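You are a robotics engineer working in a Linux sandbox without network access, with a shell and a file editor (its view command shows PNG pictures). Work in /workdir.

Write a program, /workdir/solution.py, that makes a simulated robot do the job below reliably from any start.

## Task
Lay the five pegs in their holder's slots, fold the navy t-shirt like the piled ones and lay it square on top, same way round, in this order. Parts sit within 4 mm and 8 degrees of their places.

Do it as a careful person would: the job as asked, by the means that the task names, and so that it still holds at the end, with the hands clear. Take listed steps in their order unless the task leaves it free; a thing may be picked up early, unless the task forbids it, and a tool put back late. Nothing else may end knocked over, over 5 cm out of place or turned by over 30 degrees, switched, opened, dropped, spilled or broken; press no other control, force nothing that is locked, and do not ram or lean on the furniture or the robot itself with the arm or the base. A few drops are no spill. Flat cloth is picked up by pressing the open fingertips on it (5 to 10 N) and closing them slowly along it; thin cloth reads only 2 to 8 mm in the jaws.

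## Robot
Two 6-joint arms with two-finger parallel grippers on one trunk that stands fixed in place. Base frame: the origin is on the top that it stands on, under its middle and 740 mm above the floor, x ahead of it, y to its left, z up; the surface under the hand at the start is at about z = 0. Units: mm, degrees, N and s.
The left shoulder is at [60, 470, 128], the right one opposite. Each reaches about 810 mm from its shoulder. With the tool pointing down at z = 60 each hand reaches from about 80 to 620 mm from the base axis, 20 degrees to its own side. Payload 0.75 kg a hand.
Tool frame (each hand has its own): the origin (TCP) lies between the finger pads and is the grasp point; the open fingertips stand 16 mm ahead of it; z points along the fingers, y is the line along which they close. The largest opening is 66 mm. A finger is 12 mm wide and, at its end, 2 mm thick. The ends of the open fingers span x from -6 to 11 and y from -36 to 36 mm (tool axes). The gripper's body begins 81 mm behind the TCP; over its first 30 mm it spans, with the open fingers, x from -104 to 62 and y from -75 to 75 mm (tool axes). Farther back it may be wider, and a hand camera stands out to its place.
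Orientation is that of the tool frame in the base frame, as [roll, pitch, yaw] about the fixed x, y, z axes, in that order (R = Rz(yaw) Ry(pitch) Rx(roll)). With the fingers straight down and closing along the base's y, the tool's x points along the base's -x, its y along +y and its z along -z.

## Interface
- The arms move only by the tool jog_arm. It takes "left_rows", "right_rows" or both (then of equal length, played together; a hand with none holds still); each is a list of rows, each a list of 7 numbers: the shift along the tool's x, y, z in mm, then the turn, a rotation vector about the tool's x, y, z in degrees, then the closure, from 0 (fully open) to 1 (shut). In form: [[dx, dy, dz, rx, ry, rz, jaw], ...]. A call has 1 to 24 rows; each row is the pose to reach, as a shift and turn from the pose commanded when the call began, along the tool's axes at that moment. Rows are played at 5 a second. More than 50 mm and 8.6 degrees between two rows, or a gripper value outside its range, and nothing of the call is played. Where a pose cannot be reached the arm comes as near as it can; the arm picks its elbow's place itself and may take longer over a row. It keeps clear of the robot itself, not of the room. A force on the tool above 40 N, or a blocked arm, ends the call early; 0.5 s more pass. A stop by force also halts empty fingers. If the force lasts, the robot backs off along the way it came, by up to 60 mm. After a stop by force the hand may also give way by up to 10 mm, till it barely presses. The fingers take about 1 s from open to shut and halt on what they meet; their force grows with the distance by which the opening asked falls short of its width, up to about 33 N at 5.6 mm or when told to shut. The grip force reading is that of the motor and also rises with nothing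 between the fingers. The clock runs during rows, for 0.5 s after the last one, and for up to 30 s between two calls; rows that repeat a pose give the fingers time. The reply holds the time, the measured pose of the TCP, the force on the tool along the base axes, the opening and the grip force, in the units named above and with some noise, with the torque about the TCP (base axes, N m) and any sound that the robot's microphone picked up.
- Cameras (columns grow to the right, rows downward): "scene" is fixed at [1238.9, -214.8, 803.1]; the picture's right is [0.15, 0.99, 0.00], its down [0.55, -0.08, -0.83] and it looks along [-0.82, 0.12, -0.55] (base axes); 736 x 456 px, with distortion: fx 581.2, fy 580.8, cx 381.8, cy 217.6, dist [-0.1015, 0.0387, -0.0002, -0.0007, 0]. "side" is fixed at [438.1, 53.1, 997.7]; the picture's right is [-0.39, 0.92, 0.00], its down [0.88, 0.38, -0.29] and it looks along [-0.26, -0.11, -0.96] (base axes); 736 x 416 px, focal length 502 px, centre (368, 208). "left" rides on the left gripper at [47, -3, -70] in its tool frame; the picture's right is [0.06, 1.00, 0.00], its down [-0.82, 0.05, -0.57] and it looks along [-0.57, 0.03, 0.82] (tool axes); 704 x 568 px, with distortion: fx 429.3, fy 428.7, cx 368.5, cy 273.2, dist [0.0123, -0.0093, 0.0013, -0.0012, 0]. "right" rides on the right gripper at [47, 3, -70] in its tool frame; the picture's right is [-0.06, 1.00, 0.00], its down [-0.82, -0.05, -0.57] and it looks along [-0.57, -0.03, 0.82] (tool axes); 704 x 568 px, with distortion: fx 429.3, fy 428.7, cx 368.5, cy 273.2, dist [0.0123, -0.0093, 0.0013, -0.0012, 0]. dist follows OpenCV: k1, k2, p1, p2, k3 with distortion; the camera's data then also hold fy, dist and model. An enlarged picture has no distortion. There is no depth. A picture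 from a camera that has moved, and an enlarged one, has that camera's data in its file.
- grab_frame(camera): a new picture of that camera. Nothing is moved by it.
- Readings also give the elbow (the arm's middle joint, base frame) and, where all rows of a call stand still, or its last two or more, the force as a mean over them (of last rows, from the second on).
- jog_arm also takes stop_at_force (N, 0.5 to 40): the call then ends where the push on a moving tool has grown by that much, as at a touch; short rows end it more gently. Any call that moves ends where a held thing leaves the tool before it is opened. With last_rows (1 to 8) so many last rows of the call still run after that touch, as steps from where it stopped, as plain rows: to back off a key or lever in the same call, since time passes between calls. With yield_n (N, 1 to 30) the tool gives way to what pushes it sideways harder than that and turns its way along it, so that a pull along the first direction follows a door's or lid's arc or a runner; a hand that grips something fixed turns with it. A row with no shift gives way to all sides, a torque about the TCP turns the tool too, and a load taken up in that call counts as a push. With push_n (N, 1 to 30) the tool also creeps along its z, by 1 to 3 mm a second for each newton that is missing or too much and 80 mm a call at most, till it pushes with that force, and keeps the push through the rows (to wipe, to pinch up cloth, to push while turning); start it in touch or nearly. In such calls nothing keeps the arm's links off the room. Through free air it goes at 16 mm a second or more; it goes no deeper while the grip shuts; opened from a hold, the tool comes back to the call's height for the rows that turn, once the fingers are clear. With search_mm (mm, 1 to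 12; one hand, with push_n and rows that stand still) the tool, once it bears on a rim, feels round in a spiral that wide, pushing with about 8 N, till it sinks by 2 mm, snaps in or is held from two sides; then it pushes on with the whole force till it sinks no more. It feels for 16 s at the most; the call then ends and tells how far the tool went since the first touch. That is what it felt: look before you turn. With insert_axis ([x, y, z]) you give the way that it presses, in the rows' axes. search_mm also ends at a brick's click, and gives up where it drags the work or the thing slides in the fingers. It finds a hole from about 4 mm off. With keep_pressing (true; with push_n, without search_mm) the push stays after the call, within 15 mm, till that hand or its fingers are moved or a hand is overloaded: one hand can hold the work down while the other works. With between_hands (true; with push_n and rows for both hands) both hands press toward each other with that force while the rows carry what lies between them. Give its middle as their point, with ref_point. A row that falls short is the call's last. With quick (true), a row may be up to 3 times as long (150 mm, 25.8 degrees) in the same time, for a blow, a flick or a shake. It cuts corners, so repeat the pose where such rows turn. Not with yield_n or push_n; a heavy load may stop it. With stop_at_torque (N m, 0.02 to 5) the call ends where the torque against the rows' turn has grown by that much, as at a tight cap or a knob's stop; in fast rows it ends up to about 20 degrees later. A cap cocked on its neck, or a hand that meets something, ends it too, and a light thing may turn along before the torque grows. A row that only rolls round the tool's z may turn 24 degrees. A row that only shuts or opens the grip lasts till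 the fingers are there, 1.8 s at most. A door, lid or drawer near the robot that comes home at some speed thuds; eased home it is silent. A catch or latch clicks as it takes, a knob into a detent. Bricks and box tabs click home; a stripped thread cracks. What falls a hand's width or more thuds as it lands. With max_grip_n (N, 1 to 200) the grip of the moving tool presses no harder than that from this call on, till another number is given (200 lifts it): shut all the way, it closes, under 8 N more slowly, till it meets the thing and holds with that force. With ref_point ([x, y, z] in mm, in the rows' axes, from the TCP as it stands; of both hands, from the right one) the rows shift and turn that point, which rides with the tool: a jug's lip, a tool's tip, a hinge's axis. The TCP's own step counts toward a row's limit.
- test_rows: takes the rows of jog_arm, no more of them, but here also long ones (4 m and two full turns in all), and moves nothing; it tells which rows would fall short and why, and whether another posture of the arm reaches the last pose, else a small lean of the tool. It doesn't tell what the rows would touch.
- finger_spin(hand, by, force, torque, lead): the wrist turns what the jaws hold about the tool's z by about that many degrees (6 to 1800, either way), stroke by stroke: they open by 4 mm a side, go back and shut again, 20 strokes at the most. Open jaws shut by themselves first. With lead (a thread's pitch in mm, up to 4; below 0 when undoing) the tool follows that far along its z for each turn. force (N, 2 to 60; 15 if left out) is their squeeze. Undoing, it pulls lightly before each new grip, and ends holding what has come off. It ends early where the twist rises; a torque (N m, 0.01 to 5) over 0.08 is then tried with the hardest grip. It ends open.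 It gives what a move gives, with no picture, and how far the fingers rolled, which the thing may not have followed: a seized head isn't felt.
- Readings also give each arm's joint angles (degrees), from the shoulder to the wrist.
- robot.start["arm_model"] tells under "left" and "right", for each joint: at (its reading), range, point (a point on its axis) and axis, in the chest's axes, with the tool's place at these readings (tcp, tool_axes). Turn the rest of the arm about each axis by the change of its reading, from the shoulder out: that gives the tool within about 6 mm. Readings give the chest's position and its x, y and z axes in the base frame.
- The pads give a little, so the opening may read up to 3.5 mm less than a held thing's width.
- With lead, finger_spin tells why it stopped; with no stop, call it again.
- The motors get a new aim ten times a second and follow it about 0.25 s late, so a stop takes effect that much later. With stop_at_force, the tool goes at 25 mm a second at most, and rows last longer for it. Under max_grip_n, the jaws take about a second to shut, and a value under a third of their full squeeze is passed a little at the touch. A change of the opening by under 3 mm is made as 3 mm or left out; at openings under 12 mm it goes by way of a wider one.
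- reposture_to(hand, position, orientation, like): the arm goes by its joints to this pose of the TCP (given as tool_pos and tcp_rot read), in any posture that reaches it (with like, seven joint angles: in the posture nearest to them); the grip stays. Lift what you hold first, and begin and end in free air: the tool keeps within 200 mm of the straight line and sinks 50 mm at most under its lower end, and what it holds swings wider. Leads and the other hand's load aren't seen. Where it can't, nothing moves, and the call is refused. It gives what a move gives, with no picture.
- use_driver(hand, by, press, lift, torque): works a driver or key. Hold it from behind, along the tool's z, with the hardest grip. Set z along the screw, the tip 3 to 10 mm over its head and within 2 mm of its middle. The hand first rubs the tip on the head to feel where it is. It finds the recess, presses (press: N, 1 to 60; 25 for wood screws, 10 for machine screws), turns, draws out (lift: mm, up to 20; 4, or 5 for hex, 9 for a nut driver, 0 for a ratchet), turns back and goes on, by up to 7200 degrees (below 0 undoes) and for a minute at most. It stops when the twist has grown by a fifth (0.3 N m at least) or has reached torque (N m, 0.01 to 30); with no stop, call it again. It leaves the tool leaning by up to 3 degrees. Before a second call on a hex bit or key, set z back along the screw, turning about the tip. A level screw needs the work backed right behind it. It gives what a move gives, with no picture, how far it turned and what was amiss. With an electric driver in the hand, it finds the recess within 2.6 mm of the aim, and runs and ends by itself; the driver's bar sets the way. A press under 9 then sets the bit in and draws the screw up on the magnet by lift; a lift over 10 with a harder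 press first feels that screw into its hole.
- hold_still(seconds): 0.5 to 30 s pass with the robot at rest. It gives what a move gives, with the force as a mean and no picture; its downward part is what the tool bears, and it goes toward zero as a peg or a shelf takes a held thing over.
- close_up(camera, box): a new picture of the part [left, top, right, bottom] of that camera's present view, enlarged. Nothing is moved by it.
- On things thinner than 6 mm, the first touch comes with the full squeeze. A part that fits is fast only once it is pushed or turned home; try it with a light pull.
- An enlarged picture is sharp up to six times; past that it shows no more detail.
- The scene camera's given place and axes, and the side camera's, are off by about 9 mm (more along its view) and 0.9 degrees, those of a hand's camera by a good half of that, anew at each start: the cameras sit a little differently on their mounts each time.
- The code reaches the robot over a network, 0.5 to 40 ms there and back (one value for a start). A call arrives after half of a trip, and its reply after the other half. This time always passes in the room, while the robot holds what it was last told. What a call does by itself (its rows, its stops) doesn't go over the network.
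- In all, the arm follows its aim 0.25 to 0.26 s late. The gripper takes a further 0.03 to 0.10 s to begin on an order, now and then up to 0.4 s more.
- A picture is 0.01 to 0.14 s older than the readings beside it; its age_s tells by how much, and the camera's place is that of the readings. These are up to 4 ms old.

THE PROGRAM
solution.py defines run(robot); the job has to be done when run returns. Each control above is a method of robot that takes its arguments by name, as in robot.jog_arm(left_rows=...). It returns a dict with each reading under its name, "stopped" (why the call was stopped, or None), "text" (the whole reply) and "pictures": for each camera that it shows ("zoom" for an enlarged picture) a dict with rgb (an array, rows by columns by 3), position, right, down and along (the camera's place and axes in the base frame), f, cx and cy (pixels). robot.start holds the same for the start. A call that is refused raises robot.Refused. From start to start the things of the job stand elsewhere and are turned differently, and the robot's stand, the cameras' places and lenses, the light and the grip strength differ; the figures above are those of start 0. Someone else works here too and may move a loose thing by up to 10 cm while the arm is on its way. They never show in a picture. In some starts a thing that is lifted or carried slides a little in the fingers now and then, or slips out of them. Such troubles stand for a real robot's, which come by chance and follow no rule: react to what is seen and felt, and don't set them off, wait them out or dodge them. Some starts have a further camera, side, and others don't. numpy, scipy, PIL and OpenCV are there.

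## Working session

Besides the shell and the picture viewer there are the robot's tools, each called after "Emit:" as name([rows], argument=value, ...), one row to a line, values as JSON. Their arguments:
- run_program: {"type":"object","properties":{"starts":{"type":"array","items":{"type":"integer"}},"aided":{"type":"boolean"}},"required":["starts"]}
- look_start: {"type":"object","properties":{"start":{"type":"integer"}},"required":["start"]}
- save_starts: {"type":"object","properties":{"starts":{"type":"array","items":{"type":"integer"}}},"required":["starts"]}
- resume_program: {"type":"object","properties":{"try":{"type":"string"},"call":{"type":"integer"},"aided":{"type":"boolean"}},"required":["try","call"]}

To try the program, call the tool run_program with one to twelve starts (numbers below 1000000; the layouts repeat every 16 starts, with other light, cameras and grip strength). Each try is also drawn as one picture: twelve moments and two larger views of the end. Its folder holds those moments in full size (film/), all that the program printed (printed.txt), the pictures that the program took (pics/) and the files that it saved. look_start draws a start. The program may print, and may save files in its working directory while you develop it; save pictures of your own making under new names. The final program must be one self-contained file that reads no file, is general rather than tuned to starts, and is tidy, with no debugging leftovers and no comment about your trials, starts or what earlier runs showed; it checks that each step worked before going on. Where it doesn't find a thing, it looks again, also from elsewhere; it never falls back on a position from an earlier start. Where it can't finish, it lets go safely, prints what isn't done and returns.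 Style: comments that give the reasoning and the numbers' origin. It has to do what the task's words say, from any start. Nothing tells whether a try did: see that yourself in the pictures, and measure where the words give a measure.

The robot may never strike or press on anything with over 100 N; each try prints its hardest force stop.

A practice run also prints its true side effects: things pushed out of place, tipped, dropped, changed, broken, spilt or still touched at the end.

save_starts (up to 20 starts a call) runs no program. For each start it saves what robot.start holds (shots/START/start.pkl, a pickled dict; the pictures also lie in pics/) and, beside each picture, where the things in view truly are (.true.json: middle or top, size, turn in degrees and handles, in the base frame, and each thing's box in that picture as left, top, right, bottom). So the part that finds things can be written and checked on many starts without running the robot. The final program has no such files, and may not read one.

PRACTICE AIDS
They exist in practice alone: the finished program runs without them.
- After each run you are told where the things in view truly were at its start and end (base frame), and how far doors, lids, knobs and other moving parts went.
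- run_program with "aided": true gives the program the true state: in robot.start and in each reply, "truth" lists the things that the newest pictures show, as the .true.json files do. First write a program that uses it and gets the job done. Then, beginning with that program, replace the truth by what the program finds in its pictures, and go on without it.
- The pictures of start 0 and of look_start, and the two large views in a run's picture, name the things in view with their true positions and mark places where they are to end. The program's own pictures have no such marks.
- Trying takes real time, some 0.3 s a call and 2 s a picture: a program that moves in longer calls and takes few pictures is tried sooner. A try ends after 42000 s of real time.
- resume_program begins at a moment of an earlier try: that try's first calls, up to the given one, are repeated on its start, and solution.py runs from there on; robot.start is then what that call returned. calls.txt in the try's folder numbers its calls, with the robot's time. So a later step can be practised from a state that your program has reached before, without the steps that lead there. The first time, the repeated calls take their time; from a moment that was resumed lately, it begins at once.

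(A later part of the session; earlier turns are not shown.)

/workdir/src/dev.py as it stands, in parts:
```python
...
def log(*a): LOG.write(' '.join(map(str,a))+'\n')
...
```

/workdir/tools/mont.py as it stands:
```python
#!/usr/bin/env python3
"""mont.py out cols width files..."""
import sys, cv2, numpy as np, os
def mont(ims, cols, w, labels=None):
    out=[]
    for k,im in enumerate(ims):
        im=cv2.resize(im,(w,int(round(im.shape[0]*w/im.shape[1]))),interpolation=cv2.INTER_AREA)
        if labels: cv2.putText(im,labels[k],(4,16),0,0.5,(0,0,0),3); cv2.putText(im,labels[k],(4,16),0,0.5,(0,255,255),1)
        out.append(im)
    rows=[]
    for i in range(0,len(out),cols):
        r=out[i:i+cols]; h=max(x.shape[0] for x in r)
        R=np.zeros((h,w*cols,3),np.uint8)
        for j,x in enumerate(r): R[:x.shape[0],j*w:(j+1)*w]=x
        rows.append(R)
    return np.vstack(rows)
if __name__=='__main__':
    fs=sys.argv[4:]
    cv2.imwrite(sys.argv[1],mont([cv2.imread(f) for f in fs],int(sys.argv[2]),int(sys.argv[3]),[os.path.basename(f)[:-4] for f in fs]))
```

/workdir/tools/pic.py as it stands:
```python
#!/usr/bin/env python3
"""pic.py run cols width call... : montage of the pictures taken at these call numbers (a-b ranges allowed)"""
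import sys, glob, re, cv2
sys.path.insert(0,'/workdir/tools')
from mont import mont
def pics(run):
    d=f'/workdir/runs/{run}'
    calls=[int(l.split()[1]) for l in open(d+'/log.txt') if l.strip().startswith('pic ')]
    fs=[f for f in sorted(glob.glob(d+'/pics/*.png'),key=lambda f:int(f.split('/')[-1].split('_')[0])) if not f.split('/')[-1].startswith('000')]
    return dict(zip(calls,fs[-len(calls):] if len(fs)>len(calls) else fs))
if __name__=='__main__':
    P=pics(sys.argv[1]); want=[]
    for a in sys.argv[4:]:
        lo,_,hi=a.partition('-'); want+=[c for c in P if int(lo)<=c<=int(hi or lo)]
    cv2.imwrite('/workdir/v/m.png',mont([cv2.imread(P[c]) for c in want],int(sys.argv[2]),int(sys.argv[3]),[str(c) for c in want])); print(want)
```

```bash
cd /workdir; for r in 038_start8 038_start10; do echo == $r; sed -n '/SAVED state/,$p' runs/$r/log.txt | grep -v "^friction\|^    pic" | cut -c1-200; done
```

```text
== 038_start8
SAVED state after call 175
    t=267.6 w=258 #176 n=24 l tip=[327.5 257.  355.5] miss=[-0.   0.3  2.4] F=[-3.   2.  -4.8] w=65.9
    t=267.6 w=258 #176 n=24 r tip=[ 340.8 -226.9  334.2] miss=[ 0.1  0.1 -1.7] F=[-3.5 -2.5 -4.6] w=65.5
    t=269.1 w=259 #177 n=5 l tip=[334.  226.8 363. ] miss=[-1.   1.8  3. ] F=[-3.2  2.8 -4.3] w=65.9
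    t=269.1 w=259 #177 n=5 r tip=[ 335.4 -222.9  355.7] miss=[ 0.4  2.1 -4.3] F=[ 0.6  1.7 -0.1] w=65.5
    t=272.8 w=263 #181 n=14 l tip=[267.8 500.3 297.5] miss=[-2.2  0.3 -2.5] F=[2.7 0.9 2.7] w=65.9
    t=275.9 w=265 #182 n=13 r tip=[ 299.5 -356.4  178.2] miss=[2.  0.9 0.2] F=[2.2 1.8 1.4] w=65.5
  slide holder [ 378.8 -318.5] 176.3 69 TRUE (373,-324,176)
  stroke 1 [ 374.2 -388.3] 176
    t=281.9 w=270 #184 n=21 r tip=[ 386.4 -198.9   50.9] miss=[-0.1 -0.1 -1.6] F=[1.6 0.  0.8] w=55.6
    t=284.2 w=271 #185 n=2 r tip=[ 384.7 -200.1    5.1] miss=[-1.8 -1.4 -2.4] F=[0.9 1.6 1.2] w=55.6
    t=286.0 w=273 #186 n=6 r tip=[ 381.9 -301.8    5.2] miss=[ 1.9 -1.3 -2.3] F=[ 4.5  3.4 -0.8] w=55.6
    t=287.5 w=274 #187 n=5 r tip=[ 385.4 -275.6  150.7] miss=[ 3.9 -0.   0.7] F=[-0.1 -0.7 -1.4] w=55.6
    t=291.8 w=277 #188 n=19 r tip=[ 289.  -411.1  178.3] miss=[ 1.9 -0.1  0.3] F=[2.1 1.2 0.6] w=64.7
  slide holder [ 378.9 -396.5] 176.4 -9 TRUE (374,-402,176)
    t=293.5 w=279 #190 n=5 l tip=[249.5 491.1 314.2] miss=[-0.3  1.4  0.9] F=[ 0.   0.4 -1. ] w=65.9
  pile [329.  527.3] -7.1 [2.  3.8 6.6]
    t=294.8 w=280 #192 n=3 l tip=[268.5 500.  299.2] miss=[-1.5  0.  -0.8] F=[ 2.4 -0.1  2.6] w=65.9
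==== DONE room t 294.8 w 280
SAVED room after call 192
    t=298.1 w=282 #193 n=14 r tip=[291.4  16.1 149.8] miss=[-2.  -2.4  2.4] F=[-2.8 -6.8 -3.2] w=64.7
  corner right [296.4  77.3] [297.4  77.2] TRUE [[333, 241, 6], [307, 194, 2], [268, 251, 1], [284, 73, 3]] [238, 180, 2] 0.2 top 80.0
    t=300.1 w=286 #196 n=6 r tip=[301.6 111.4  17.1] miss=[-0.4  3.4  1.1] F=[0.1 0.8 1.3] w=45.6
    t=301.0 w=290 #197 n=1 r tip=[304.  110.2  10.8] miss=[2.  2.2 3.8] F=[ 2.7  5.1 -0.3] w=45.6
    t=303.1 w=303 #198 n=5 r tip=[307.3 114.6   1. ] miss=[ 5.3  6.6 -6. ] F=[2.3 2.7 9.3] w=15.8
    t=304.0 w=310 #199 n=2 r tip=[306.4 114.3   4.3] miss=[-0.9 -0.3  3.3] F=[-3.7 -7.  -0.2] w=2.9
  pinch [('right', 2.9, array([306.4, 114.3,   4.3]), array([4.4, 6.3]), 24)]
    t=309.4 w=344 #200 n=24 r tip=[327.7 121.5 598.5] miss=[-2.3  1.5 -1.5] F=[-2.1 -7.  -5.7] w=1.9
    t=314.9 w=373 #201 n=24 r tip=[ 327.5 -253.5  354. ] miss=[-2.5 -4.5  3.5] F=[3.8 1.2 1.7] w=1.9
    t=315.6 w=378 #202 n=1 r tip=[ 327.7 -296.5  335.5] miss=[-2.3 -6.5  5.5] F=[2.7 0.5 1.2] w=1.9
    t=319.3 w=404 #203 n=16 l tip=[329.6  82.3 155.5] miss=[-0.4  0.8  4.2] F=[-1.8  3.4 -1.2] w=65.9
  corner left [330.  30.] [396.5  36.9] TRUE [[266, -138, 9], [392, 37, 8], [231, -26, 1], [303, -314, 315]] [301, -261, 67] 0.3 top 336.0
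    t=321.0 w=416 #206 n=5 l tip=[396.7  90.7 155.6] miss=[0.1 2.2 4.3] F=[-5.3  5.5 -2.8] w=65.9
  corner left [396.5  36.9] [396.2  36.8] TRUE [[266, -138, 9], [392, 37, 8], [231, -26, 1], [303, -314, 315]] [301, -261, 67] 0.3 top 336.0
    t=323.1 w=432 #209 n=7 l tip=[410.3  19.   13.7] miss=[-1.7  5.  -2.3] F=[ 1.4 -0.4  1.7] w=46.0
    t=324.0 w=437 #210 n=1 l tip=[415.2  12.7  10. ] miss=[ 3.2 -1.3  3. ] F=[-3.2  3.   0.8] w=46.0
    t=331.1 w=484 #211 n=5 l tip=[415.4  11.3   3.9] miss=[ 3.4 -2.7 -3.1] F=[ 1.8 -2.2  9.5] w=14.3
    t=332.0 w=490 #212 n=2 l tip=[414.8  14.4   7. ] miss=[-0.6  3.   3.2] F=[-4.6  2.7  0.2] w=4.2
  pinch [('left', 4.2, array([414.8,  14.4,   7. ]), array([2.8, 0.4]), 24)]
  span 460.7195334710321 dict_values([38.11435469234935, 29.16611183661855])
    t=336.4 w=523 #213 n=19 l tip=[250.6 234.  420.1] miss=[0.6 3.7 0.1] F=[ 2.4 -0.2  0.6] w=4.2
    t=336.4 w=523 #213 n=19 r tip=[ 250.1 -230.7  423. ] miss=[ 0.1 -0.3  3. ] F=[3.  0.6 2.9] w=1.9
HANG -146 9.4 139 TRUE [[263, 48, 159], [241, 242, 405], [223, 177, 156], [239, -251, 405]] [246, -96, 188] 0.21 top 432.0
    t=341.3 w=556 #215 n=21 l tip=[165.7 249.4  45. ] miss=[-4.3  6.5 -5. ] F=[-0.3  0.1  1.2] w=4.2
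    t=341.3 w=556 #215 n=21 r tip=[ 167.5 -240.6   51.4] miss=[-2.5  2.3  1.4] F=[ 0.4 -0.3  1.5] w=1.9
    t=343.2 w=566 #216 n=6 l tip=[173.  241.7 123.3] miss=[ 3.  -1.2  3.3] F=[-0.3  0.4 -1.9] w=43.9
    t=346.1 w=580 #217 n=12 l tip=[480.9 168.3 158.9] miss=[-0.8  1.6  7.6] F=[-6.   5.7 -2.8] w=65.9
  corner left [460. 120.] [351.2 187.2] TRUE [[375, 46, 16], [159, 258, 2], [329, 166, 1], [158, -263, 31]] [337, -101, 2] 0.49 top 54.0
    t=348.0 w=590 #220 n=6 l tip=[373.8 234.7 151.1] miss=[ 0.8  0.8 -0.2] F=[ 3.7 -1.   0.1] w=65.9
  corner left [351.2 187.2] [350. 186.] TRUE [[375, 46, 16], [159, 258, 2], [329, 166, 1], [158, -263, 31]] [337, -101, 2] 0.49 top 54.0
    t=350.2 w=600 #223 n=7 l tip=[331.8 168.2  15. ] miss=[-4.2  4.2 -1. ] F=[-0.1 -1.1  1.9] w=46.2
    t=350.9 w=603 #224 n=1 l tip=[339.8 162.4  11.2] miss=[ 3.8 -1.6  4.2] F=[-2.9  2.2  0.5] w=46.2
    t=353.8 w=618 #225 n=5 l tip=[336.4 162.8   4.4] miss=[ 0.4 -1.2 -2.6] F=[-1.7  0.1  8.2] w=15.8
    t=354.7 w=625 #226 n=2 l tip=[338.7 162.1   6.7] miss=[ 2.3 -0.7  2.3] F=[-0.7  0.3 -0.1] w=3.4
  pinch [('left', 3.4, array([338.7, 162.1,   6.7]), array([ 2.7, -1.9]), 24)]
  span 463.4334655576233 dict_values([38.11435469234935, 26.452179750027305])
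    t=358.8 w=659 #227 n=18 l tip=[247.8 231.7 421.6] miss=[-2.2 -0.   1.6] F=[ 1.9 -0.1  1.9] w=3.1
    t=358.8 w=659 #227 n=18 r tip=[ 250.2 -233.3  421.7] miss=[ 0.2 -1.6  1.7] F=[1.1 1.5 2.7] w=1.9
HANG -140 12.1 190 TRUE [[170, -156, 68], [268, 178, 80], [242, 226, 425], [249, -251, 409]] [292, -3, 314] 0.22 top 435.0
    t=363.7 w=697 #229 n=21 l tip=[170.  234.8  45.2] miss=[ 0.   3.1 -4.8] F=[1.1 0.3 1.3] w=3.1
    t=363.7 w=697 #229 n=21 r tip=[ 171.1 -232.4   50.2] miss=[ 1.1 -0.7  0.2] F=[0.2 0.4 1.3] w=1.9
    t=365.6 w=711 #230 n=6 r tip=[ 173.4 -228.7  119.3] miss=[ 3.4  3.  -0.7] F=[ 0.   0.5 -2.1] w=44.5
    t=371.2 w=749 #231 n=24 l tip=[ 326.9 -112.5  548.9] miss=[-3.1 -2.5 -9.4] F=[ 1.3 -0.9  2. ] w=3.1
    t=376.6 w=784 #232 n=24 l tip=[329.6 171.8 389.4] miss=[-0.4  4.8 -2.1] F=[ 2.1 -2.9  3. ] w=3.1
    t=377.7 w=791 #233 n=3 l tip=[326.7 295.1 325.7] miss=[-3.3  5.1 -4.3] F=[ 3.6 -0.1  1.9] w=3.1
    t=380.0 w=806 #234 n=9 r tip=[327.2 -82.8 152.8] miss=[-2.8 -1.3  1.5] F=[-2.8 -4.8 -1.6] w=65.5
  corner right [330. -30.] [369.4 -48.8] TRUE [[358, 9, 14], [283, 137, 23], [321, 288, 329], [368, -46, 12]] [364, 216, 84] 0.22 top 337.0
    t=382.2 w=820 #237 n=7 r tip=[352.4 -30.3  18.3] miss=[0.4 1.7 2.3] F=[0.5 1.7 1.1] w=45.8
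    t=383.0 w=824 #238 n=1 r tip=[351.7 -30.3   9.3] miss=[-0.3  1.7  2.3] F=[-0.1  0.4  1.7] w=45.8
    t=384.7 w=835 #239 n=5 r tip=[353.4 -28.2   7.6] miss=[1.4 3.8 0.6] F=[-0.5 -0.1  1.5] w=16.2
    t=385.6 w=847 #240 n=2 r tip=[355.8 -26.5  10.5] miss=[2.3 1.8 2.9] F=[-1.2 -0.8 -0.1] w=1.5
  pinch [('right', 1.5, array([355.8, -26.5,  10.5]), array([3.8, 5.5]), 24)]
  span 475.4086163223872 dict_values([26.139203927585474, 26.452179750027305])
    t=389.7 w=915 #241 n=18 l tip=[248.4 239.7 420.1] miss=[-1.6  2.   0.1] F=[ 1.4 -0.9  0.7] w=3.1
    t=389.7 w=915 #241 n=18 r tip=[ 251.3 -239.   422. ] miss=[ 1.3 -1.3  2. ] F=[2.4 1.7 2.3] w=1.3
HANG -6 4.4 183 TRUE [[269, -144, 39], [251, 201, 75], [242, 234, 424], [250, -244, 404]] [302, 12, 300] 0.2 top 434.0
    t=394.7 w=996 #243 n=21 l tip=[170.8 242.3  45.3] miss=[ 0.8  4.6 -4.7] F=[-0.1  0.4  0.9] w=3.1
    t=394.7 w=996 #243 n=21 r tip=[ 170.8 -234.5   49.7] miss=[ 0.8  3.2 -0.3] F=[ 0.6 -0.1  0.9] w=1.3
    t=396.6 w=1007 #244 n=6 r tip=[ 172.7 -238.8  118.7] miss=[ 2.7 -1.  -1.3] F=[-0.5  0.3 -2.3] w=44.3
    t=399.1 w=1020 #245 n=10 r tip=[ 480.8 -167.   161.3] miss=[-1.  -0.3 10. ] F=[-6.2 -4.8 -2.1] w=65.7
  corner right [ 460. -120.] [ 479.5 -121.9] TRUE [[474, -134, 2], [467, 194, 2], [167, 237, 49], [176, -240, 19]] [288, 15, 8] 0.65 top 58.0
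    t=401.1 w=1035 #248 n=6 r tip=[ 456.6 -113.3   21. ] miss=[2.6 4.7 5. ] F=[0.1 0.1 1.2] w=46.2
    t=401.8 w=1039 #249 n=1 r tip=[ 457.4 -114.    12.4] miss=[3.4 4.  5.4] F=[0.5 0.9 2.3] w=46.2
    t=404.1 w=1055 #250 n=5 r tip=[ 461.3 -111.     2.7] miss=[ 7.3  7.  -4.3] F=[-0.4 -0.9  6.5] w=14.9
    t=405.0 w=1063 #251 n=2 r tip=[ 462.5 -111.     4.8] miss=[ 1.2 -0.   2.1] F=[-5.1 -2.9  0.4] w=4.6
  pinch [('right', 4.6, array([ 462.5, -111. ,    4.8]), array([8.5, 7. ]), 24)]
  span 481.4573855420101 dict_values([20.090434707962608, 26.452179750027305])
    t=409.2 w=1099 #252 n=18 l tip=[247.8 244.3 421.9] miss=[-2.2  3.6  1.9] F=[-0.1 -0.5 -0.1] w=3.1
    t=409.2 w=1099 #252 n=18 r tip=[ 248.7 -244.7  420.1] miss=[-1.3 -4.   0.1] F=[1.3 1.5 1. ] w=4.4
HANG 127 13.4 153 TRUE [[259, -274, 418], [266, -41, 194], [242, 238, 426], [256, -120, 98]] [241, 134, 222] 0.15 top 436.0
    t=414.1 w=1146 #254 n=21 l tip=[168.1 239.9  43.3] miss=[-1.9 -0.8 -6.7] F=[0.6 0.7 0. ] w=3.1
    t=414.1 w=1146 #254 n=21 r tip=[ 172.3 -243.7   46. ] miss=[ 2.3 -3.  -4. ] F=[0.7 0.4 1. ] w=4.4
    t=416.0 w=1163 #255 n=6 l tip=[172.3 239.5 120.5] miss=[ 2.3 -1.2  0.5] F=[-0.2 -1.  -2.9] w=43.9
    t=421.4 w=1201 #256 n=24 r tip=[325.1 111.7 568.9] miss=[ -4.9  -8.3 -31.1] F=[-0.1  0.9  1.8] w=4.2
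    t=426.8 w=1233 #257 n=24 r tip=[ 330.1 -170.1  390.7] miss=[ 0.1 -3.1 -0.8] F=[3.1 2.  4.2] w=4.2
    t=427.9 w=1240 #258 n=3 r tip=[ 326.6 -291.9  329.6] miss=[-3.4 -1.9 -0.4] F=[ 3.6 -0.3  1.7] w=4.2
    t=430.2 w=1255 #259 n=9 l tip=[332.1  85.4 154.1] miss=[2.1 3.9 2.8] F=[-2.6  4.8 -2. ] w=65.7
  corner left [330.  30.] [317.4  38.8] TRUE [[319, -325, 318], [355, -294, 22], [313, 21, 3], [309, -188, 18]] [391, -74, 6] 0.24 top 341.0
    t=432.2 w=1270 #262 n=6 l tip=[307.6  30.3  11.6] miss=[ 1.6  4.3 -4.4] F=[0.2 0.1 2.2] w=46.4
    t=432.9 w=1275 #263 n=1 l tip=[311.5  23.7  10.9] miss=[ 5.5 -2.3  3.9] F=[-2.6  3.9  0.8] w=46.4
    t=435.2 w=1293 #264 n=5 l tip=[310.1  20.3   5.1] miss=[ 4.1 -5.7 -1.9] F=[-0.9  0.5  9.5] w=15.3
    t=436.6 w=1306 #265 n=2 l tip=[311.   21.8   6.3] miss=[1.  1.5 1.1] F=[-1.1  1.7  0.2] w=2.9
  pinch [('left', 2.9, array([311. ,  21.8,   6.3]), array([ 5. , -4.2]), 24)]
  span 485.0 dict_values([20.090434707962608, 18.205688238986024])
    t=441.0 w=1340 #266 n=19 l tip=[252.6 243.7 419.9] miss=[ 2.6  1.2 -0.1] F=[ 1.2 -1.1  2.7] w=2.9
    t=441.0 w=1340 #266 n=19 r tip=[ 250.2 -245.7  417.5] miss=[ 0.2 -3.2 -2.5] F=[1.2 1.7 2.9] w=4.0
HANG 140 8.0 165 TRUE [[258, -278, 419], [279, -46, 177], [247, 250, 423], [245, -134, 80]] [249, 133, 180] 0.16 top 442.0
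    t=445.9 w=1371 #268 n=21 l tip=[168.5 263.2  49.2] miss=[-1.5  8.2 -0.8] F=[ 0.6 -0.4  1. ] w=2.9
    t=445.9 w=1371 #268 n=21 r tip=[ 172.9 -257.9   45.6] miss=[ 2.9 -2.9 -4.4] F=[0.5 0.4 1.1] w=4.0
    t=447.8 w=1382 #269 n=6 r tip=[ 171.1 -258.   119.5] miss=[ 1.1 -3.  -0.5] F=[ 0.4 -0.3 -2.3] w=44.1
    t=450.5 w=1395 #270 n=11 r tip=[ 479.5 -168.7  152.5] miss=[-2.3 -2.   1.2] F=[-4.7 -4.5 -2. ] w=65.9
  corner right [ 460. -120.] [ 457.2 -133.2] TRUE [[168, -289, 8], [366, -43, 7], [165, 271, 51], [455, -131, 1]] [358, 138, 2] 0.61 top 69.0
    t=452.7 w=1407 #273 n=7 r tip=[ 432.3 -129.2   14.8] miss=[ 0.3  0.8 -1.2] F=[0.8 0.4 1.7] w=45.6
    t=453.4 w=1410 #274 n=1 r tip=[ 433.9 -127.9    7.3] miss=[1.9 2.1 0.3] F=[-0.6  0.   0.9] w=45.6
    t=455.6 w=1423 #275 n=5 r tip=[ 436.6 -124.7    3.1] miss=[ 4.6  5.3 -3.9] F=[-0.6 -0.2  8.6] w=16.2
    t=456.5 w=1431 #276 n=2 r tip=[ 437.3 -125.4    3.6] miss=[ 0.8 -0.7  0.5] F=[-3.9 -1.9  1.4] w=4.2
  pinch [('right', 4.2, array([ 437.3, -125.4,    3.6]), array([5.3, 4.6]), 24)]
  span 485.0 dict_values([21.287086772746562, 18.205688238986024])
    t=460.6 w=1464 #277 n=18 l tip=[252.1 240.6 420.4] miss=[ 2.1 -1.9  0.4] F=[ 2.4 -1.1  1.3] w=2.9
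    t=460.6 w=1464 #277 n=18 r tip=[ 251.9 -240.3  419. ] miss=[ 1.9  2.2 -1. ] F=[3.6 1.3 3.9] w=4.2
HANG -4 3.8 193 TRUE [[272, -172, 61], [255, 172, 71], [247, 247, 423], [254, -251, 410]] [261, 4, 305] 0.13 top 442.0
    t=465.3 w=1505 #279 n=20 l tip=[627.6 247.5  29.7] miss=[-1.4  5.   4.7] F=[ 2.8 -0.6 -0.2] w=2.9
    t=465.3 w=1505 #279 n=20 r tip=[ 630.8 -241.9   34. ] miss=[1.8 0.6 9. ] F=[1.3 0.9 0.3] w=4.2
    t=467.6 w=1519 #280 n=6 l tip=[630.6 246.5  98.4] miss=[1.6 4.  3.4] F=[ 2.6 -1.5 -0.2] w=43.5
    t=467.6 w=1519 #280 n=6 r tip=[ 629.6 -241.3   87.4] miss=[ 0.6  1.2 -7.6] F=[-0.8 -0.4 -2.4] w=43.9
    t=470.5 w=1522 #281 n=12 l tip=[258.4 215.3 151.5] miss=[-1.6 -1.2  0.2] F=[ 0.8  0.1 -1. ] w=65.5
    t=470.5 w=1522 #281 n=12 r tip=[ 262.1 -216.2  146.8] miss=[ 2.1  0.3 -4.5] F=[ 1.7  1.  -0.2] w=63.8
  corner left [260. 165.] [647.2 -33.9] TRUE [[681, -154, -728], [661, 121, -728], [537, 203, -721], [484, -237, -733]] [470, -17, -739] 0.44 top -690.0
  corner right [ 260. -165.] [ 624.5 -233.8] TRUE [[681, -154, -728], [661, 121, -728], [537, 203, -721], [484, -237, -733]] [470, -17, -739] 0.44 top -690.0
    t=473.8 w=1526 #285 n=12 l tip=[583.  104.1 154. ] miss=[-0.8  2.3  3. ] F=[-8.6  5.1 -2. ] w=65.5
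    t=473.8 w=1526 #285 n=12 r tip=[ 603.4 -298.2  146. ] miss=[ 0.  -3.2  1.6] F=[-8.3 -2.4 -2.9] w=63.8
  corner left [647.2 -33.9] [ 582.4 -240.4] TRUE [[681, -154, -728], [661, 121, -728], [537, 203, -721], [484, -237, -733]] [470, -17, -739] 0.44 top -690.0
  corner right [ 624.5 -233.8] [ 580.5 -303.8] TRUE [[681, -154, -728], [661, 121, -728], [537, 203, -721], [484, -237, -733]] [470, -17, -739] 0.44 top -690.0
    t=476.1 w=1530 #289 n=7 l tip=[509.6 -24.6 167.1] miss=[1.1 1.7 3.1] F=[ 3.4 -4.5  2.7] w=65.5
    t=476.1 w=1530 #289 n=7 r tip=[ 581.3 -355.5  147.2] miss=[ 0.8 -0.2 -4.1] F=[-3.4  0.2 -1.9] w=63.8
  corner left [ 582.4 -240.4] [ 581.1 -275.8] TRUE [[681, -154, -728], [661, 121, -728], [537, 203, -721], [484, -237, -733]] [470, -17, -739] 0.44 top -690.0
PRINT Shirt: the left hand cannot reach the shirt
    t=477.1 w=1533 #293 n=1 l tip=[510.  -26.2 165.7] miss=[1.5 0.1 1.7] F=[ 0.1 -2.4  2.2] w=65.5
    t=477.8 w=1533 #294 n=1 r tip=[ 581.7 -354.7  145.6] miss=[ 1.2  0.5 -5.7] F=[9.5 2.  1.7] w=63.8
==== DONE bad t 477.8 w 1533
SAVED bad1 after call 294
    t=481.1 w=1535 #295 n=14 r tip=[ 269.6 -501.2  300.5] miss=[-0.4 -1.2  0.5] F=[ 3.  -0.6  2.3] w=63.8
    t=484.6 w=1537 #296 n=15 l tip=[269.  500.1 303.7] miss=[-1.   0.1  3.7] F=[ 0.9 -0.7 -2.2] w=65.5
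    t=486.6 w=1538 #297 n=7 r tip=[ 295.9 -418.6  180.7] miss=[ 4.6 -1.9  2.7] F=[ 3.1 -0.3  2.4] w=63.8
  slide holder [ 378.7 -396.6] 176.4 74 TRUE (374,-402,176)
  stroke 3 [ 384.  -312.7] 176
    t=491.5 w=1542 #299 n=15 r tip=[ 372.8 -518.3   51. ] miss=[ 1.7 -1.9 -1.5] F=[1.3 0.6 1.2] w=53.3
    t=493.8 w=1543 #300 n=2 r tip=[ 372.3 -519.1    3.8] miss=[ 1.2 -2.8 -3.7] F=[ 0.3 -0.5  1.8] w=53.3
    t=495.8 w=1545 #301 n=7 r tip=[ 380.1 -401.9    6. ] miss=[ 1.7 -1.4 -1.5] F=[-3.   0.3  0. ] w=53.5
    t=497.3 w=1546 #302 n=5 r tip=[ 379.4 -424.9  147.3] miss=[ 2.6  0.6 -2.7] F=[ 0.1  0.6 -2.5] w=53.3
    t=500.2 w=1548 #303 n=12 r tip=[ 304.7 -352.1  176.6] miss=[ 1.6 -0.1 -1.4] F=[-1.2 -1.3 -0.5] w=63.4
  slide holder [ 383.4 -307.5] 176.6 8 TRUE (378,-313,176)
    t=502.1 w=1550 #305 n=6 r tip=[ 271.5 -498.5  297.6] miss=[ 1.5  1.5 -2.4] F=[-1.7 -0.8 -3.1] w=63.4
PRINT Not done: folding the shirt and laying it on the pile
== 038_start10
SAVED state after call 232
    t=348.1 w=317 #233 n=18 l tip=[334.  226.  360.8] miss=[-1.   1.   0.8] F=[-2.7  2.4 -2.9] w=63.5
    t=348.1 w=317 #233 n=18 r tip=[ 335.5 -225.6  356.7] miss=[ 0.5 -0.6 -3.3] F=[1.4 0.5 0.1] w=66.0
    t=351.8 w=322 #237 n=14 l tip=[267.3 499.1 300.7] miss=[-2.7 -0.9  0.7] F=[ 2.5 -0.4  2.2] w=63.5
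    t=354.8 w=324 #238 n=12 r tip=[ 267.2 -352.6  182.4] miss=[0.9 0.9 4.4] F=[1.8 1.4 1.2] w=66.0
  slide holder [ 344.7 -309.6] 107.9 58 TRUE (345,-312,-73)
  stroke 2 [ 366.3 -376.2] 108
    t=359.9 w=328 #240 n=19 r tip=[ 321.4 -235.4   52.8] miss=[ 0.7 -0.   0.3] F=[-1.3  0.8  0.5] w=52.9
    t=362.3 w=329 #241 n=2 r tip=[ 321.2 -236.2    7.5] miss=[ 0.5 -0.8  0. ] F=[0.2 0.  1.7] w=52.9
    t=364.0 w=332 #242 n=6 r tip=[ 352.9 -331.2    8.4] miss=[0.7 1.2 0.9] F=[ 3.   2.1 -1.3] w=52.9
    t=365.5 w=333 #243 n=5 r tip=[ 344.2 -306.6  151. ] miss=[-0.2  2.1  1. ] F=[-0.8 -0.4 -2.1] w=52.9
    t=369.3 w=335 #244 n=16 r tip=[ 281.9 -401.4  180.9] miss=[1.7 1.2 2.9] F=[ 0.   0.9 -0.2] w=65.1
  slide holder [ 368.9 -380.9] 107.9 -13 TRUE (368,-385,-73)
    t=371.0 w=338 #246 n=5 l tip=[248.9 489.3 312.8] miss=[-0.9 -0.3 -0.5] F=[-0.9  1.1 -2.5] w=63.5
    t=373.0 w=339 #248 n=7 l tip=[223.1 570.  315.9] miss=[ 0.6  0.9 -2.3] F=[-0.1 -0.9 -1.1] w=63.5
  pile [307.2 624.7] 12.1 [1.4 2.8 5.3]
    t=374.8 w=341 #250 n=6 l tip=[268.6 500.2 301.2] miss=[-1.4  0.2  1.2] F=[2.4 0.5 2.4] w=63.5
==== DONE room t 374.8 w 341
SAVED room after call 250
    t=378.1 w=343 #251 n=14 r tip=[296.2  30.7 148.6] miss=[ 1.  -0.7  5.5] F=[-1.8 -3.7 -0.5] w=65.1
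  corner right [301.   97.1] [302.7  97.3] TRUE [[349, 263, 6], [323, 216, 2], [284, 272, 1], [299, 93, 7]] [255, 199, 2] 0.2 top 80.0
    t=380.1 w=347 #254 n=6 r tip=[306.2 125.5  14.9] miss=[-1.8 -0.5 -1.1] F=[-3.1 -5.8  0.2] w=46.2
    t=380.9 w=352 #255 n=1 r tip=[308.1 126.9   9.4] miss=[0.1 0.9 2.4] F=[0.4 1.3 1.6] w=46.2
    t=388.3 w=407 #256 n=5 r tip=[308.8 131.4   4.3] miss=[ 0.8  5.4 -2.7] F=[1.5 1.9 6.9] w=14.3
    t=389.2 w=415 #257 n=2 r tip=[311.  131.3  10.3] miss=[ 2.2 -0.2  6. ] F=[-3.  -5.7  0.1] w=3.2
  pinch [('right', 3.2, array([311. , 131.3,  10.3]), array([3. , 5.3]), 24)]
    t=394.8 w=462 #258 n=24 r tip=[328.3 123.7 600.2] miss=[-1.7  3.7  0.2] F=[-3.8 -6.  -4.6] w=3.2
    t=400.3 w=500 #259 n=24 r tip=[ 329.7 -250.4  356.6] miss=[-0.3 -1.4  6.1] F=[2.8 1.6 2.3] w=3.2
    t=401.0 w=505 #260 n=1 r tip=[ 331.6 -292.   335.6] miss=[ 1.6 -2.   5.6] F=[3.  0.8 1.3] w=3.2
    t=404.8 w=524 #261 n=16 l tip=[329.3  83.9 154.5] miss=[-0.7  2.4  3.2] F=[-3.5  3.8 -2. ] w=63.5
  corner left [330.  30.] [358.3  18.7] TRUE [[342, -140, 8], [358, 17, 2], [300, -15, 1], [315, -312, 331]] [303, -265, 89] 0.26 top 349.0
    t=406.6 w=535 #264 n=6 l tip=[369.9  -3.4  15.2] miss=[-0.1  0.6 -0.8] F=[0.5 0.3 1.2] w=46.0
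    t=407.4 w=539 #265 n=1 l tip=[369.9  -4.2   6.2] miss=[-0.1 -0.2 -0.8] F=[ 0.7 -1.7  2.4] w=46.0
    t=409.5 w=555 #266 n=5 l tip=[373.1  -9.7   4.9] miss=[ 3.1 -5.7 -2.1] F=[-2.4  3.   8.4] w=14.7
    t=410.4 w=563 #267 n=2 l tip=[374.   -9.4   6.6] miss=[0.9 0.3 1.7] F=[-2.9  3.6  0. ] w=4.4
  pinch [('left', 4.4, array([374. ,  -9.4,   6.6]), array([ 4. , -5.4]), 24)]
  span 460.85623581658524 dict_values([34.967267555984776, 32.17649662742996])
    t=414.7 w=596 #268 n=19 l tip=[251.7 229.6 419.9] miss=[ 1.7 -0.8 -0.1] F=[ 3.1 -1.1  3. ] w=4.1
    t=414.7 w=596 #268 n=19 r tip=[ 250.9 -230.8  424.6] miss=[ 0.9 -0.3  4.6] F=[2.  0.9 2.2] w=3.0
HANG 168 15.1 208 TRUE [[240, 40, 159], [251, 239, 414], [226, 205, 221], [246, -255, 422]] [235, -75, 215] 0.21 top 443.0
    t=419.6 w=631 #270 n=21 l tip=[170.2 233.3  48.2] miss=[ 0.2  2.9 -1.8] F=[-0.1 -0.4  1.4] w=4.1
    t=419.6 w=631 #270 n=21 r tip=[ 171.7 -229.1   52.7] miss=[1.7 1.3 2.7] F=[ 0.3 -0.5  1. ] w=3.0
    t=421.6 w=644 #271 n=6 r tip=[ 173.2 -229.   124.6] miss=[3.2 1.4 4.6] F=[ 0.7  0.8 -1.9] w=43.9
    t=427.0 w=680 #272 n=24 l tip=[ 331.8 -108.9  526.1] miss=[  1.8   1.1 -32.2] F=[ 3.  -5.8  3.5] w=4.1
    t=432.3 w=710 #273 n=24 l tip=[331.1 105.5 420.3] miss=[  1.1 -20.5   8.3] F=[ 2.1 -2.   2.3] w=3.9
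    t=434.1 w=720 #274 n=6 l tip=[328.7 292.2 330.1] miss=[-1.3  2.2  0.1] F=[ 2.1 -1.   1.4] w=3.9
    t=436.2 w=730 #275 n=8 r tip=[331.7 -82.7 157.5] miss=[ 1.7 -1.2  6.2] F=[-2.9 -5.5 -1.2] w=66.0
  corner right [330. -30.] [399.4 -52.4] TRUE [[248, 206, 44], [318, 300, 323], [358, 208, 1], [401, -60, 1]] [337, 93, 2] 0.3 top 339.0
    t=437.9 w=741 #278 n=5 r tip=[ 401.  -106.7  157.3] miss=[ 1.6 -2.8  6. ] F=[-4.4 -3.9 -2.4] w=66.0
  corner right [399.4 -52.4] [399.4 -52.7] TRUE [[248, 206, 44], [318, 300, 323], [358, 208, 1], [401, -60, 1]] [337, 93, 2] 0.29 top 339.0
    t=439.9 w=753 #281 n=6 r tip=[386.2 -36.7  19.3] miss=[ 2.2 -0.7  3.3] F=[-0.2  1.6  0.9] w=45.8
    t=440.6 w=756 #282 n=1 r tip=[387.7 -36.1  10.1] miss=[ 3.7 -0.1  3.1] F=[0.  0.9 1.4] w=45.8
    t=442.7 w=768 #283 n=5 r tip=[391.7 -31.    5.7] miss=[ 7.7  5.  -1.3] F=[-1.1 -1.   8.8] w=15.9
    t=443.6 w=775 #284 n=2 r tip=[391.1 -31.1   6.1] miss=[-0.6 -0.   0.4] F=[-2.5 -2.4  0.2] w=3.2
  pinch [('right', 3.2, array([391.1, -31.1,   6.1]), array([7.1, 4.9]), 24)]
  span 472.64360734719247 dict_values([23.179896025377563, 32.17649662742996])
    t=447.8 w=800 #285 n=18 l tip=[252.3 235.6 417.1] miss=[ 2.3 -0.7 -2.9] F=[ 2.5 -1.3  3.4] w=3.9
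    t=447.8 w=800 #285 n=18 r tip=[ 251.5 -235.3  419.1] miss=[ 1.5  1.  -0.9] F=[2.5 2.2 3.3] w=3.2
HANG -141 8.6 172 TRUE [[202, 4, 212], [251, 250, 412], [273, 121, 65], [253, -253, 420]] [272, -141, 170] 0.23 top 428.0
    t=452.7 w=829 #287 n=21 l tip=[170.  249.8  47.4] miss=[-0.   1.  -2.6] F=[1.1 0.8 0.7] w=3.9
    t=452.7 w=829 #287 n=21 r tip=[ 170.4 -248.8   49.3] miss=[ 0.4  0.1 -0.7] F=[ 0.6 -0.2  1.2] w=3.2
    t=454.6 w=839 #288 n=6 l tip=[171.7 249.4 120.1] miss=[1.7 0.6 0.1] F=[ 0.7 -0.4 -1.8] w=44.4
    t=457.3 w=853 #289 n=11 l tip=[481.  167.8 154.8] miss=[-0.7  1.2  3.5] F=[-4.7  4.2 -1.7] w=66.0
  corner left [460. 120.] [482.9 139.9] TRUE [[290, 22, 2], [149, 270, 2], [493, 128, 2], [170, -265, 50]] [395, -141, 3] 0.72 top 52.0
    t=459.3 w=865 #292 n=6 l tip=[460.  131.8  12.5] miss=[ 0.  -0.2 -3.5] F=[-0.1 -1.9  0.6] w=45.5
    t=460.0 w=869 #293 n=1 l tip=[460.  130.9   6.3] miss=[-0.  -1.1 -0.7] F=[ 1.7 -0.7  2.3] w=45.5
    t=467.1 w=908 #294 n=5 l tip=[463.8 127.3   4.6] miss=[ 3.8 -4.7 -2.4] F=[-1.6  1.2  8.6] w=16.3
    t=468.0 w=915 #295 n=2 l tip=[464.7 127.4   6.3] miss=[0.9 0.1 1.7] F=[-2.1  1.4  0.6] w=4.6
  pinch [('left', 4.6, array([464.7, 127.4,   6.3]), array([ 4.7, -4.6]), 24)]
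  span 482.80882479777495 dict_values([23.179896025377563, 22.011279176847463])
    t=472.2 w=942 #296 n=18 l tip=[252.1 242.  416.6] miss=[ 2.1  0.6 -3.4] F=[ 2.6 -1.3  4. ] w=4.6
    t=472.2 w=942 #296 n=18 r tip=[ 252.3 -242.9  418.6] miss=[ 2.3 -1.5 -1.4] F=[1.3 1.5 3.5] w=3.2
HANG -9 6.7 139 TRUE [[268, -132, 41], [281, 194, 66], [261, 247, 402], [254, -260, 420]] [284, -13, 309] 0.14 top 428.0
    t=477.1 w=970 #298 n=21 l tip=[618.3 241.7  21.4] miss=[ 1.3  0.2 -3.6] F=[ 0.  -0.2  1.2] w=4.6
    t=477.1 w=970 #298 n=21 r tip=[ 616.5 -242.4   24.7] miss=[-0.5 -1.  -0.3] F=[0.5 1.3 0.9] w=3.2
    t=479.3 w=982 #299 n=6 l tip=[617.2 241.9  92.8] miss=[ 0.2  0.5 -2.2] F=[ 3.1 -0.1 -2.4] w=43.9
    t=479.3 w=982 #299 n=6 r tip=[ 618.1 -242.6   85.2] miss=[ 1.1 -1.2 -9.8] F=[-0.2 -0.1 -1.4] w=43.5
    t=482.2 w=984 #300 n=12 l tip=[263.1 216.5 149.2] miss=[ 3.1  0.  -2.1] F=[ 2.5 -2.4  1.1] w=63.5
    t=482.2 w=984 #300 n=12 r tip=[ 264.6 -214.7  149.4] miss=[ 4.6  1.8 -1.9] F=[2.2 1.8 0.8] w=63.5
PRINT Shirt: the shirt is not to be seen
    t=483.2 w=987 #304 n=1 l tip=[261.1 217.1 150.9] miss=[ 1.1  0.6 -0.4] F=[ 0.1 -0.4 -1.5] w=63.5
    t=483.9 w=987 #305 n=1 r tip=[ 262.7 -216.2  151.2] miss=[ 2.7  0.3 -0.1] F=[3.2 2.2 0.6] w=63.5
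==== DONE bad t 483.9 w 987
SAVED bad1 after call 305
    t=487.3 w=989 #306 n=14 r tip=[ 272.1 -502.1  297. ] miss=[ 2.1 -2.1 -3. ] F=[-2.6 -0.3 -1.6] w=63.5
    t=490.6 w=990 #307 n=14 l tip=[271.2 502.9 297.7] miss=[ 1.2  2.9 -2.3] F=[-2.5 -0.2 -2.6] w=63.5
    t=492.5 w=991 #308 n=7 r tip=[ 283.7 -407.1  179.3] miss=[ 1.3 -1.2  1.3] F=[ 0.4 -0.3  1.5] w=63.5
  slide holder [ 369.  -380.7] 107.9 71 TRUE (368,-385,-73)
  stroke 0 [ 347.5 -314.1] 108
    t=497.9 w=996 #310 n=17 r tip=[ 393.9 -454.8   50.8] miss=[ 0.9  0.1 -1.7] F=[ 0.6  0.2 -0.2] w=54.5
    t=500.3 w=997 #311 n=2 r tip=[ 394.2 -454.9    5. ] miss=[ 1.2 -0.  -2.5] F=[0.4 0.1 1.8] w=54.5
    t=502.0 w=1000 #312 n=6 r tip=[ 364.6 -358.7    7. ] miss=[ 3.  -0.9 -0.5] F=[ 3.9 -0.7 -1.1] w=54.5
    t=503.5 w=1001 #313 n=5 r tip=[ 371.8 -382.4  148.9] miss=[ 2.5 -0.7 -1.1] F=[ 0.7  0.3 -2.9] w=54.5
    t=507.1 w=1002 #314 n=15 r tip=[ 271.8 -357.   177.9] miss=[ 3.4  0.  -0.1] F=[2.  0.1 0.9] w=65.1
  slide holder [ 345.2 -310.8] 107.8 -3 TRUE (345,-314,-73)
    t=509.0 w=1004 #316 n=6 r tip=[ 273.7 -500.8  297. ] miss=[ 3.7 -0.8 -3. ] F=[-2.1  0.8 -1.9] w=65.1
PRINT Not done: folding the shirt and laying it on the pile
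```

View /workdir/runs/038_start8/film.png

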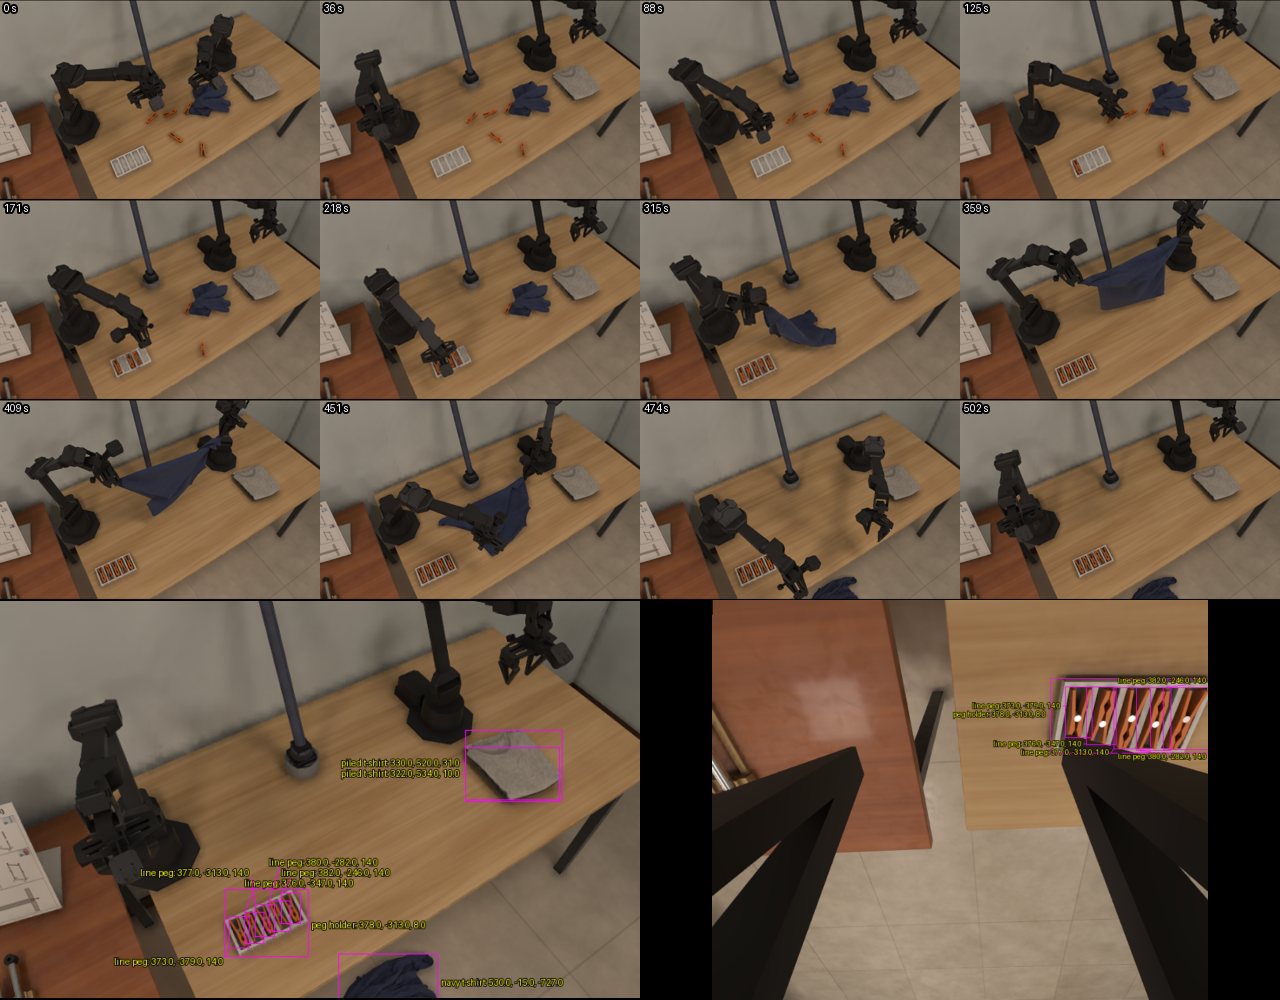

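```bash
cd /workdir; cat > /tmp/h.py <<'EOF'
import sys,glob,re,cv2
sys.path.insert(0,'/workdir/tools')
from mont import mont
from pic import pics
ims=[];lab=[]
for r in ('038_start8','038_start10'):
    P=pics(r); L=open(f'/workdir/runs/{r}/log.txt').read().split('\n')
    for i,l in enumerate(L):
        if l.startswith('HANG'):
            c=int(L[i-1].split()[1]); im=cv2.imread(P[c]); ims.append(im[:330,170:620]); lab.append(f'{r[4:]} {c} '+' '.join(l.split()[1:3]))
cv2.imwrite('/workdir/v/m.png',mont(ims,4,450,lab))
EOF
python3 /tmp/h.py; ls runs/038_start8/*.jpg | tr '\n' ' '
```

```text
runs/038_start8/chart_180_01.jpg runs/038_start8/chart_191_02.jpg runs/038_start8/chart_195_03.jpg runs/038_start8/chart_205_04.jpg runs/038_start8/chart_208_05.jpg runs/038_start8/chart_214_06.jpg runs/038_start8/chart_219_07.jpg runs/038_start8/chart_222_08.jpg runs/038_start8/chart_228_09.jpg runs/038_start8/chart_236_10.jpg runs/038_start8/chart_242_11.jpg runs/038_start8/chart_247_12.jpg runs/038_start8/chart_253_13.jpg runs/038_start8/chart_261_14.jpg runs/038_start8/chart_267_15.jpg runs/038_start8/chart_272_16.jpg runs/038_start8/chart_278_17.jpg runs/038_start8/chart_284_18.jpg runs/038_start8/chart_288_19.jpg runs/038_start8/chart_292_20.jpg 
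```

View /workdir/v/m.png

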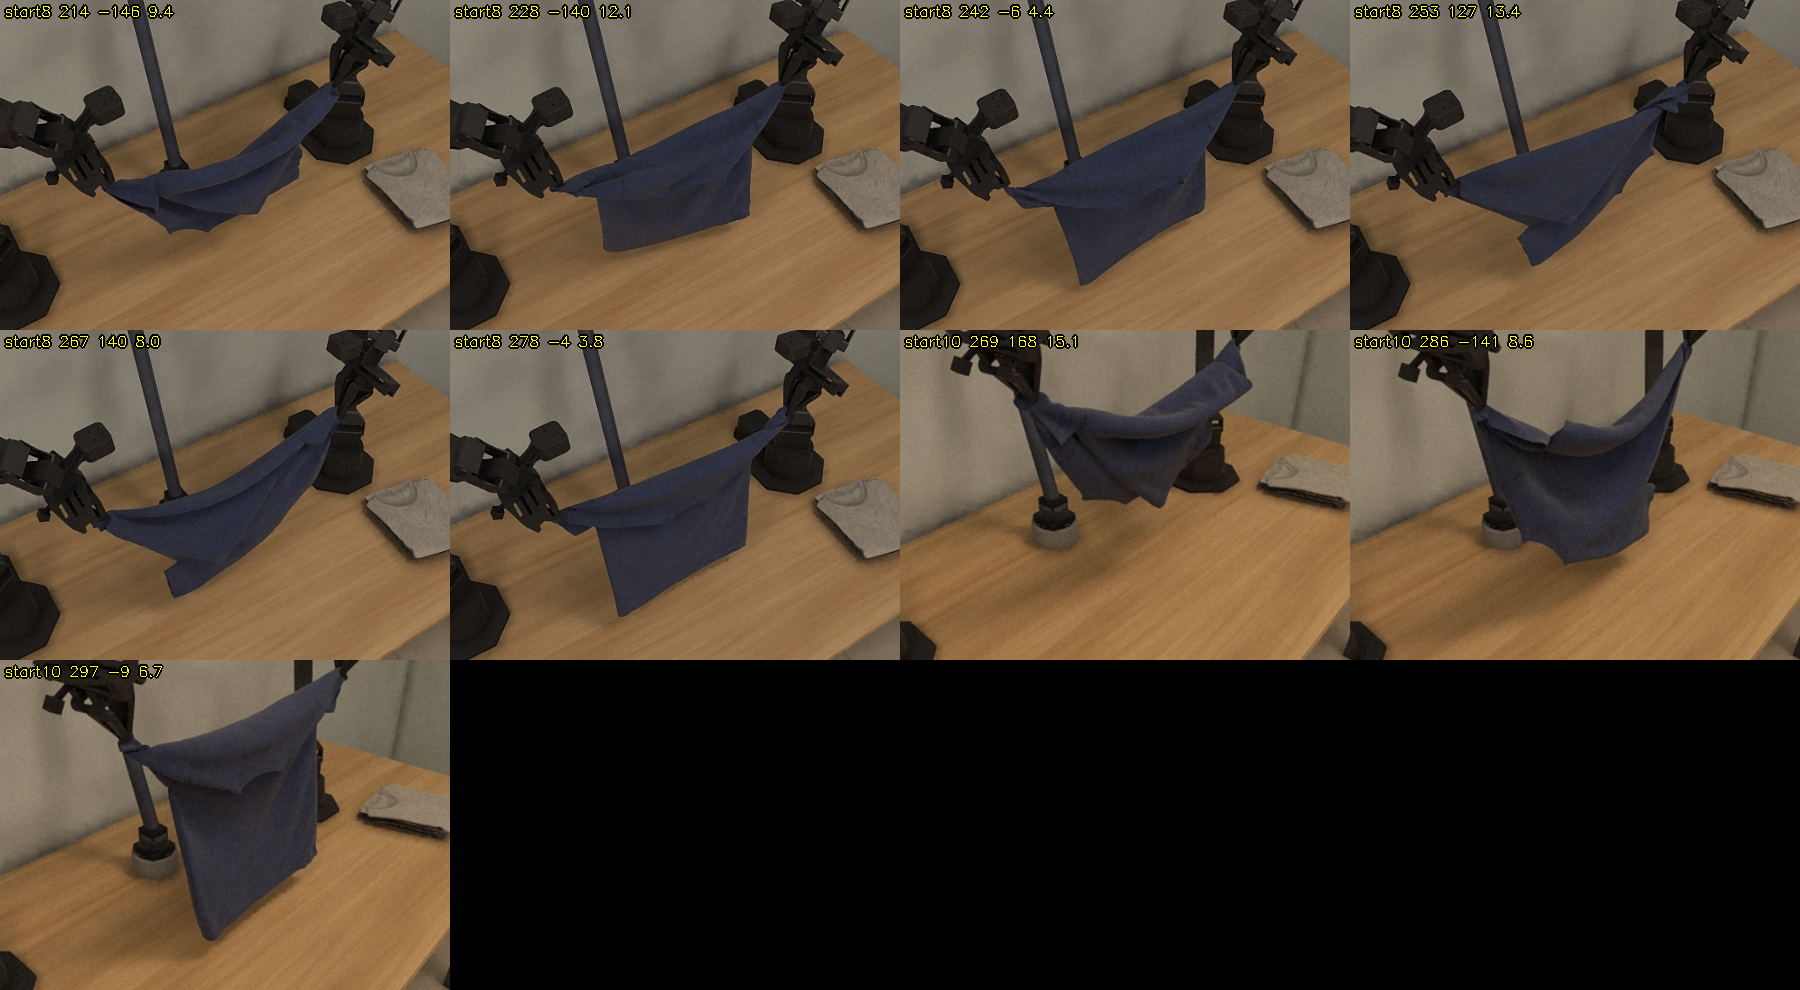

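```bash
cd /workdir && cat tools/t_hang.py; grep -l HANG runs/*/log.txt; ls runs/036*/ runs/035*/ | grep -v jpg | tr '\n' ' '
```

```text
exec(open('/workdir/tools/lib.py').read())
def test(run,state,f,L,R):
    r=Run(run,state); v=r.view(f'/workdir/runs/{run}/pics/{f}_scene.png'); L,R=np.array(L),np.array(R); m=(L+R)/2
    plane=frame((m[0],0,0),(0,-90,0)); c=Chart([v],0,plane)
    edge=c.edge(c.shirt,c.known); edge=edge[edge[:,0]<m[2]-110]
    im=chart_picture(c,[v],carry(plane,at_height(Chart.PLACES,0)))
    out=[]
    for k,(yaw,hold) in enumerate(((0,(-125,0)),(-140,(-294,45)),(140,(-294,-45)))):
        g=flat((m[2],m[1]),yaw)@flat(-np.array(hold),0)
        p,mis=fit_outline(edge,SHIRT_OUTLINE,[g]); out.append(f'{yaw}: yaw {yaw_of(p):.0f} mean {np.minimum(mis,40).mean():.1f} off {norm(placed(p,hold)-(m[2],m[1])):.0f}')
        cv2.polylines(im,[((placed(p,SHIRT_OUTLINE)-Chart.PLACES[0,0])/2)[:,::-1].astype('i4')],True,[(0,0,255),(255,255,0),(255,0,255)][k],1)
    print(run,f,len(edge),' | '.join(out)); return im[::-1,int(m[1]/2)+320-190:int(m[1]/2)+320+190][60:]
ims=[test('014_start0','s1',227,(430,334,399),(424,-161,395)),test('025_start0','s1',244,(253,343,398),(250,-109,394)),test('035_start1','room',288,(253,220,396),(252,-220,402)),test('021_start0','s2',230,(430,334,399),(430,-130,395))]
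cv2.imwrite('/workdir/v/m.png',mont(ims,2,760,list('abcd')))
runs/036_start1/log.txt
runs/038_start10/log.txt
runs/038_start8/log.txt
runs/035_start1/: calls.txt film film.png flat.pkl log.txt pics printed.txt room.pkl solution.py  runs/036_start1/: calls.txt film film.png log.txt pics printed.txt solution.py spread_bad.pkl 
```

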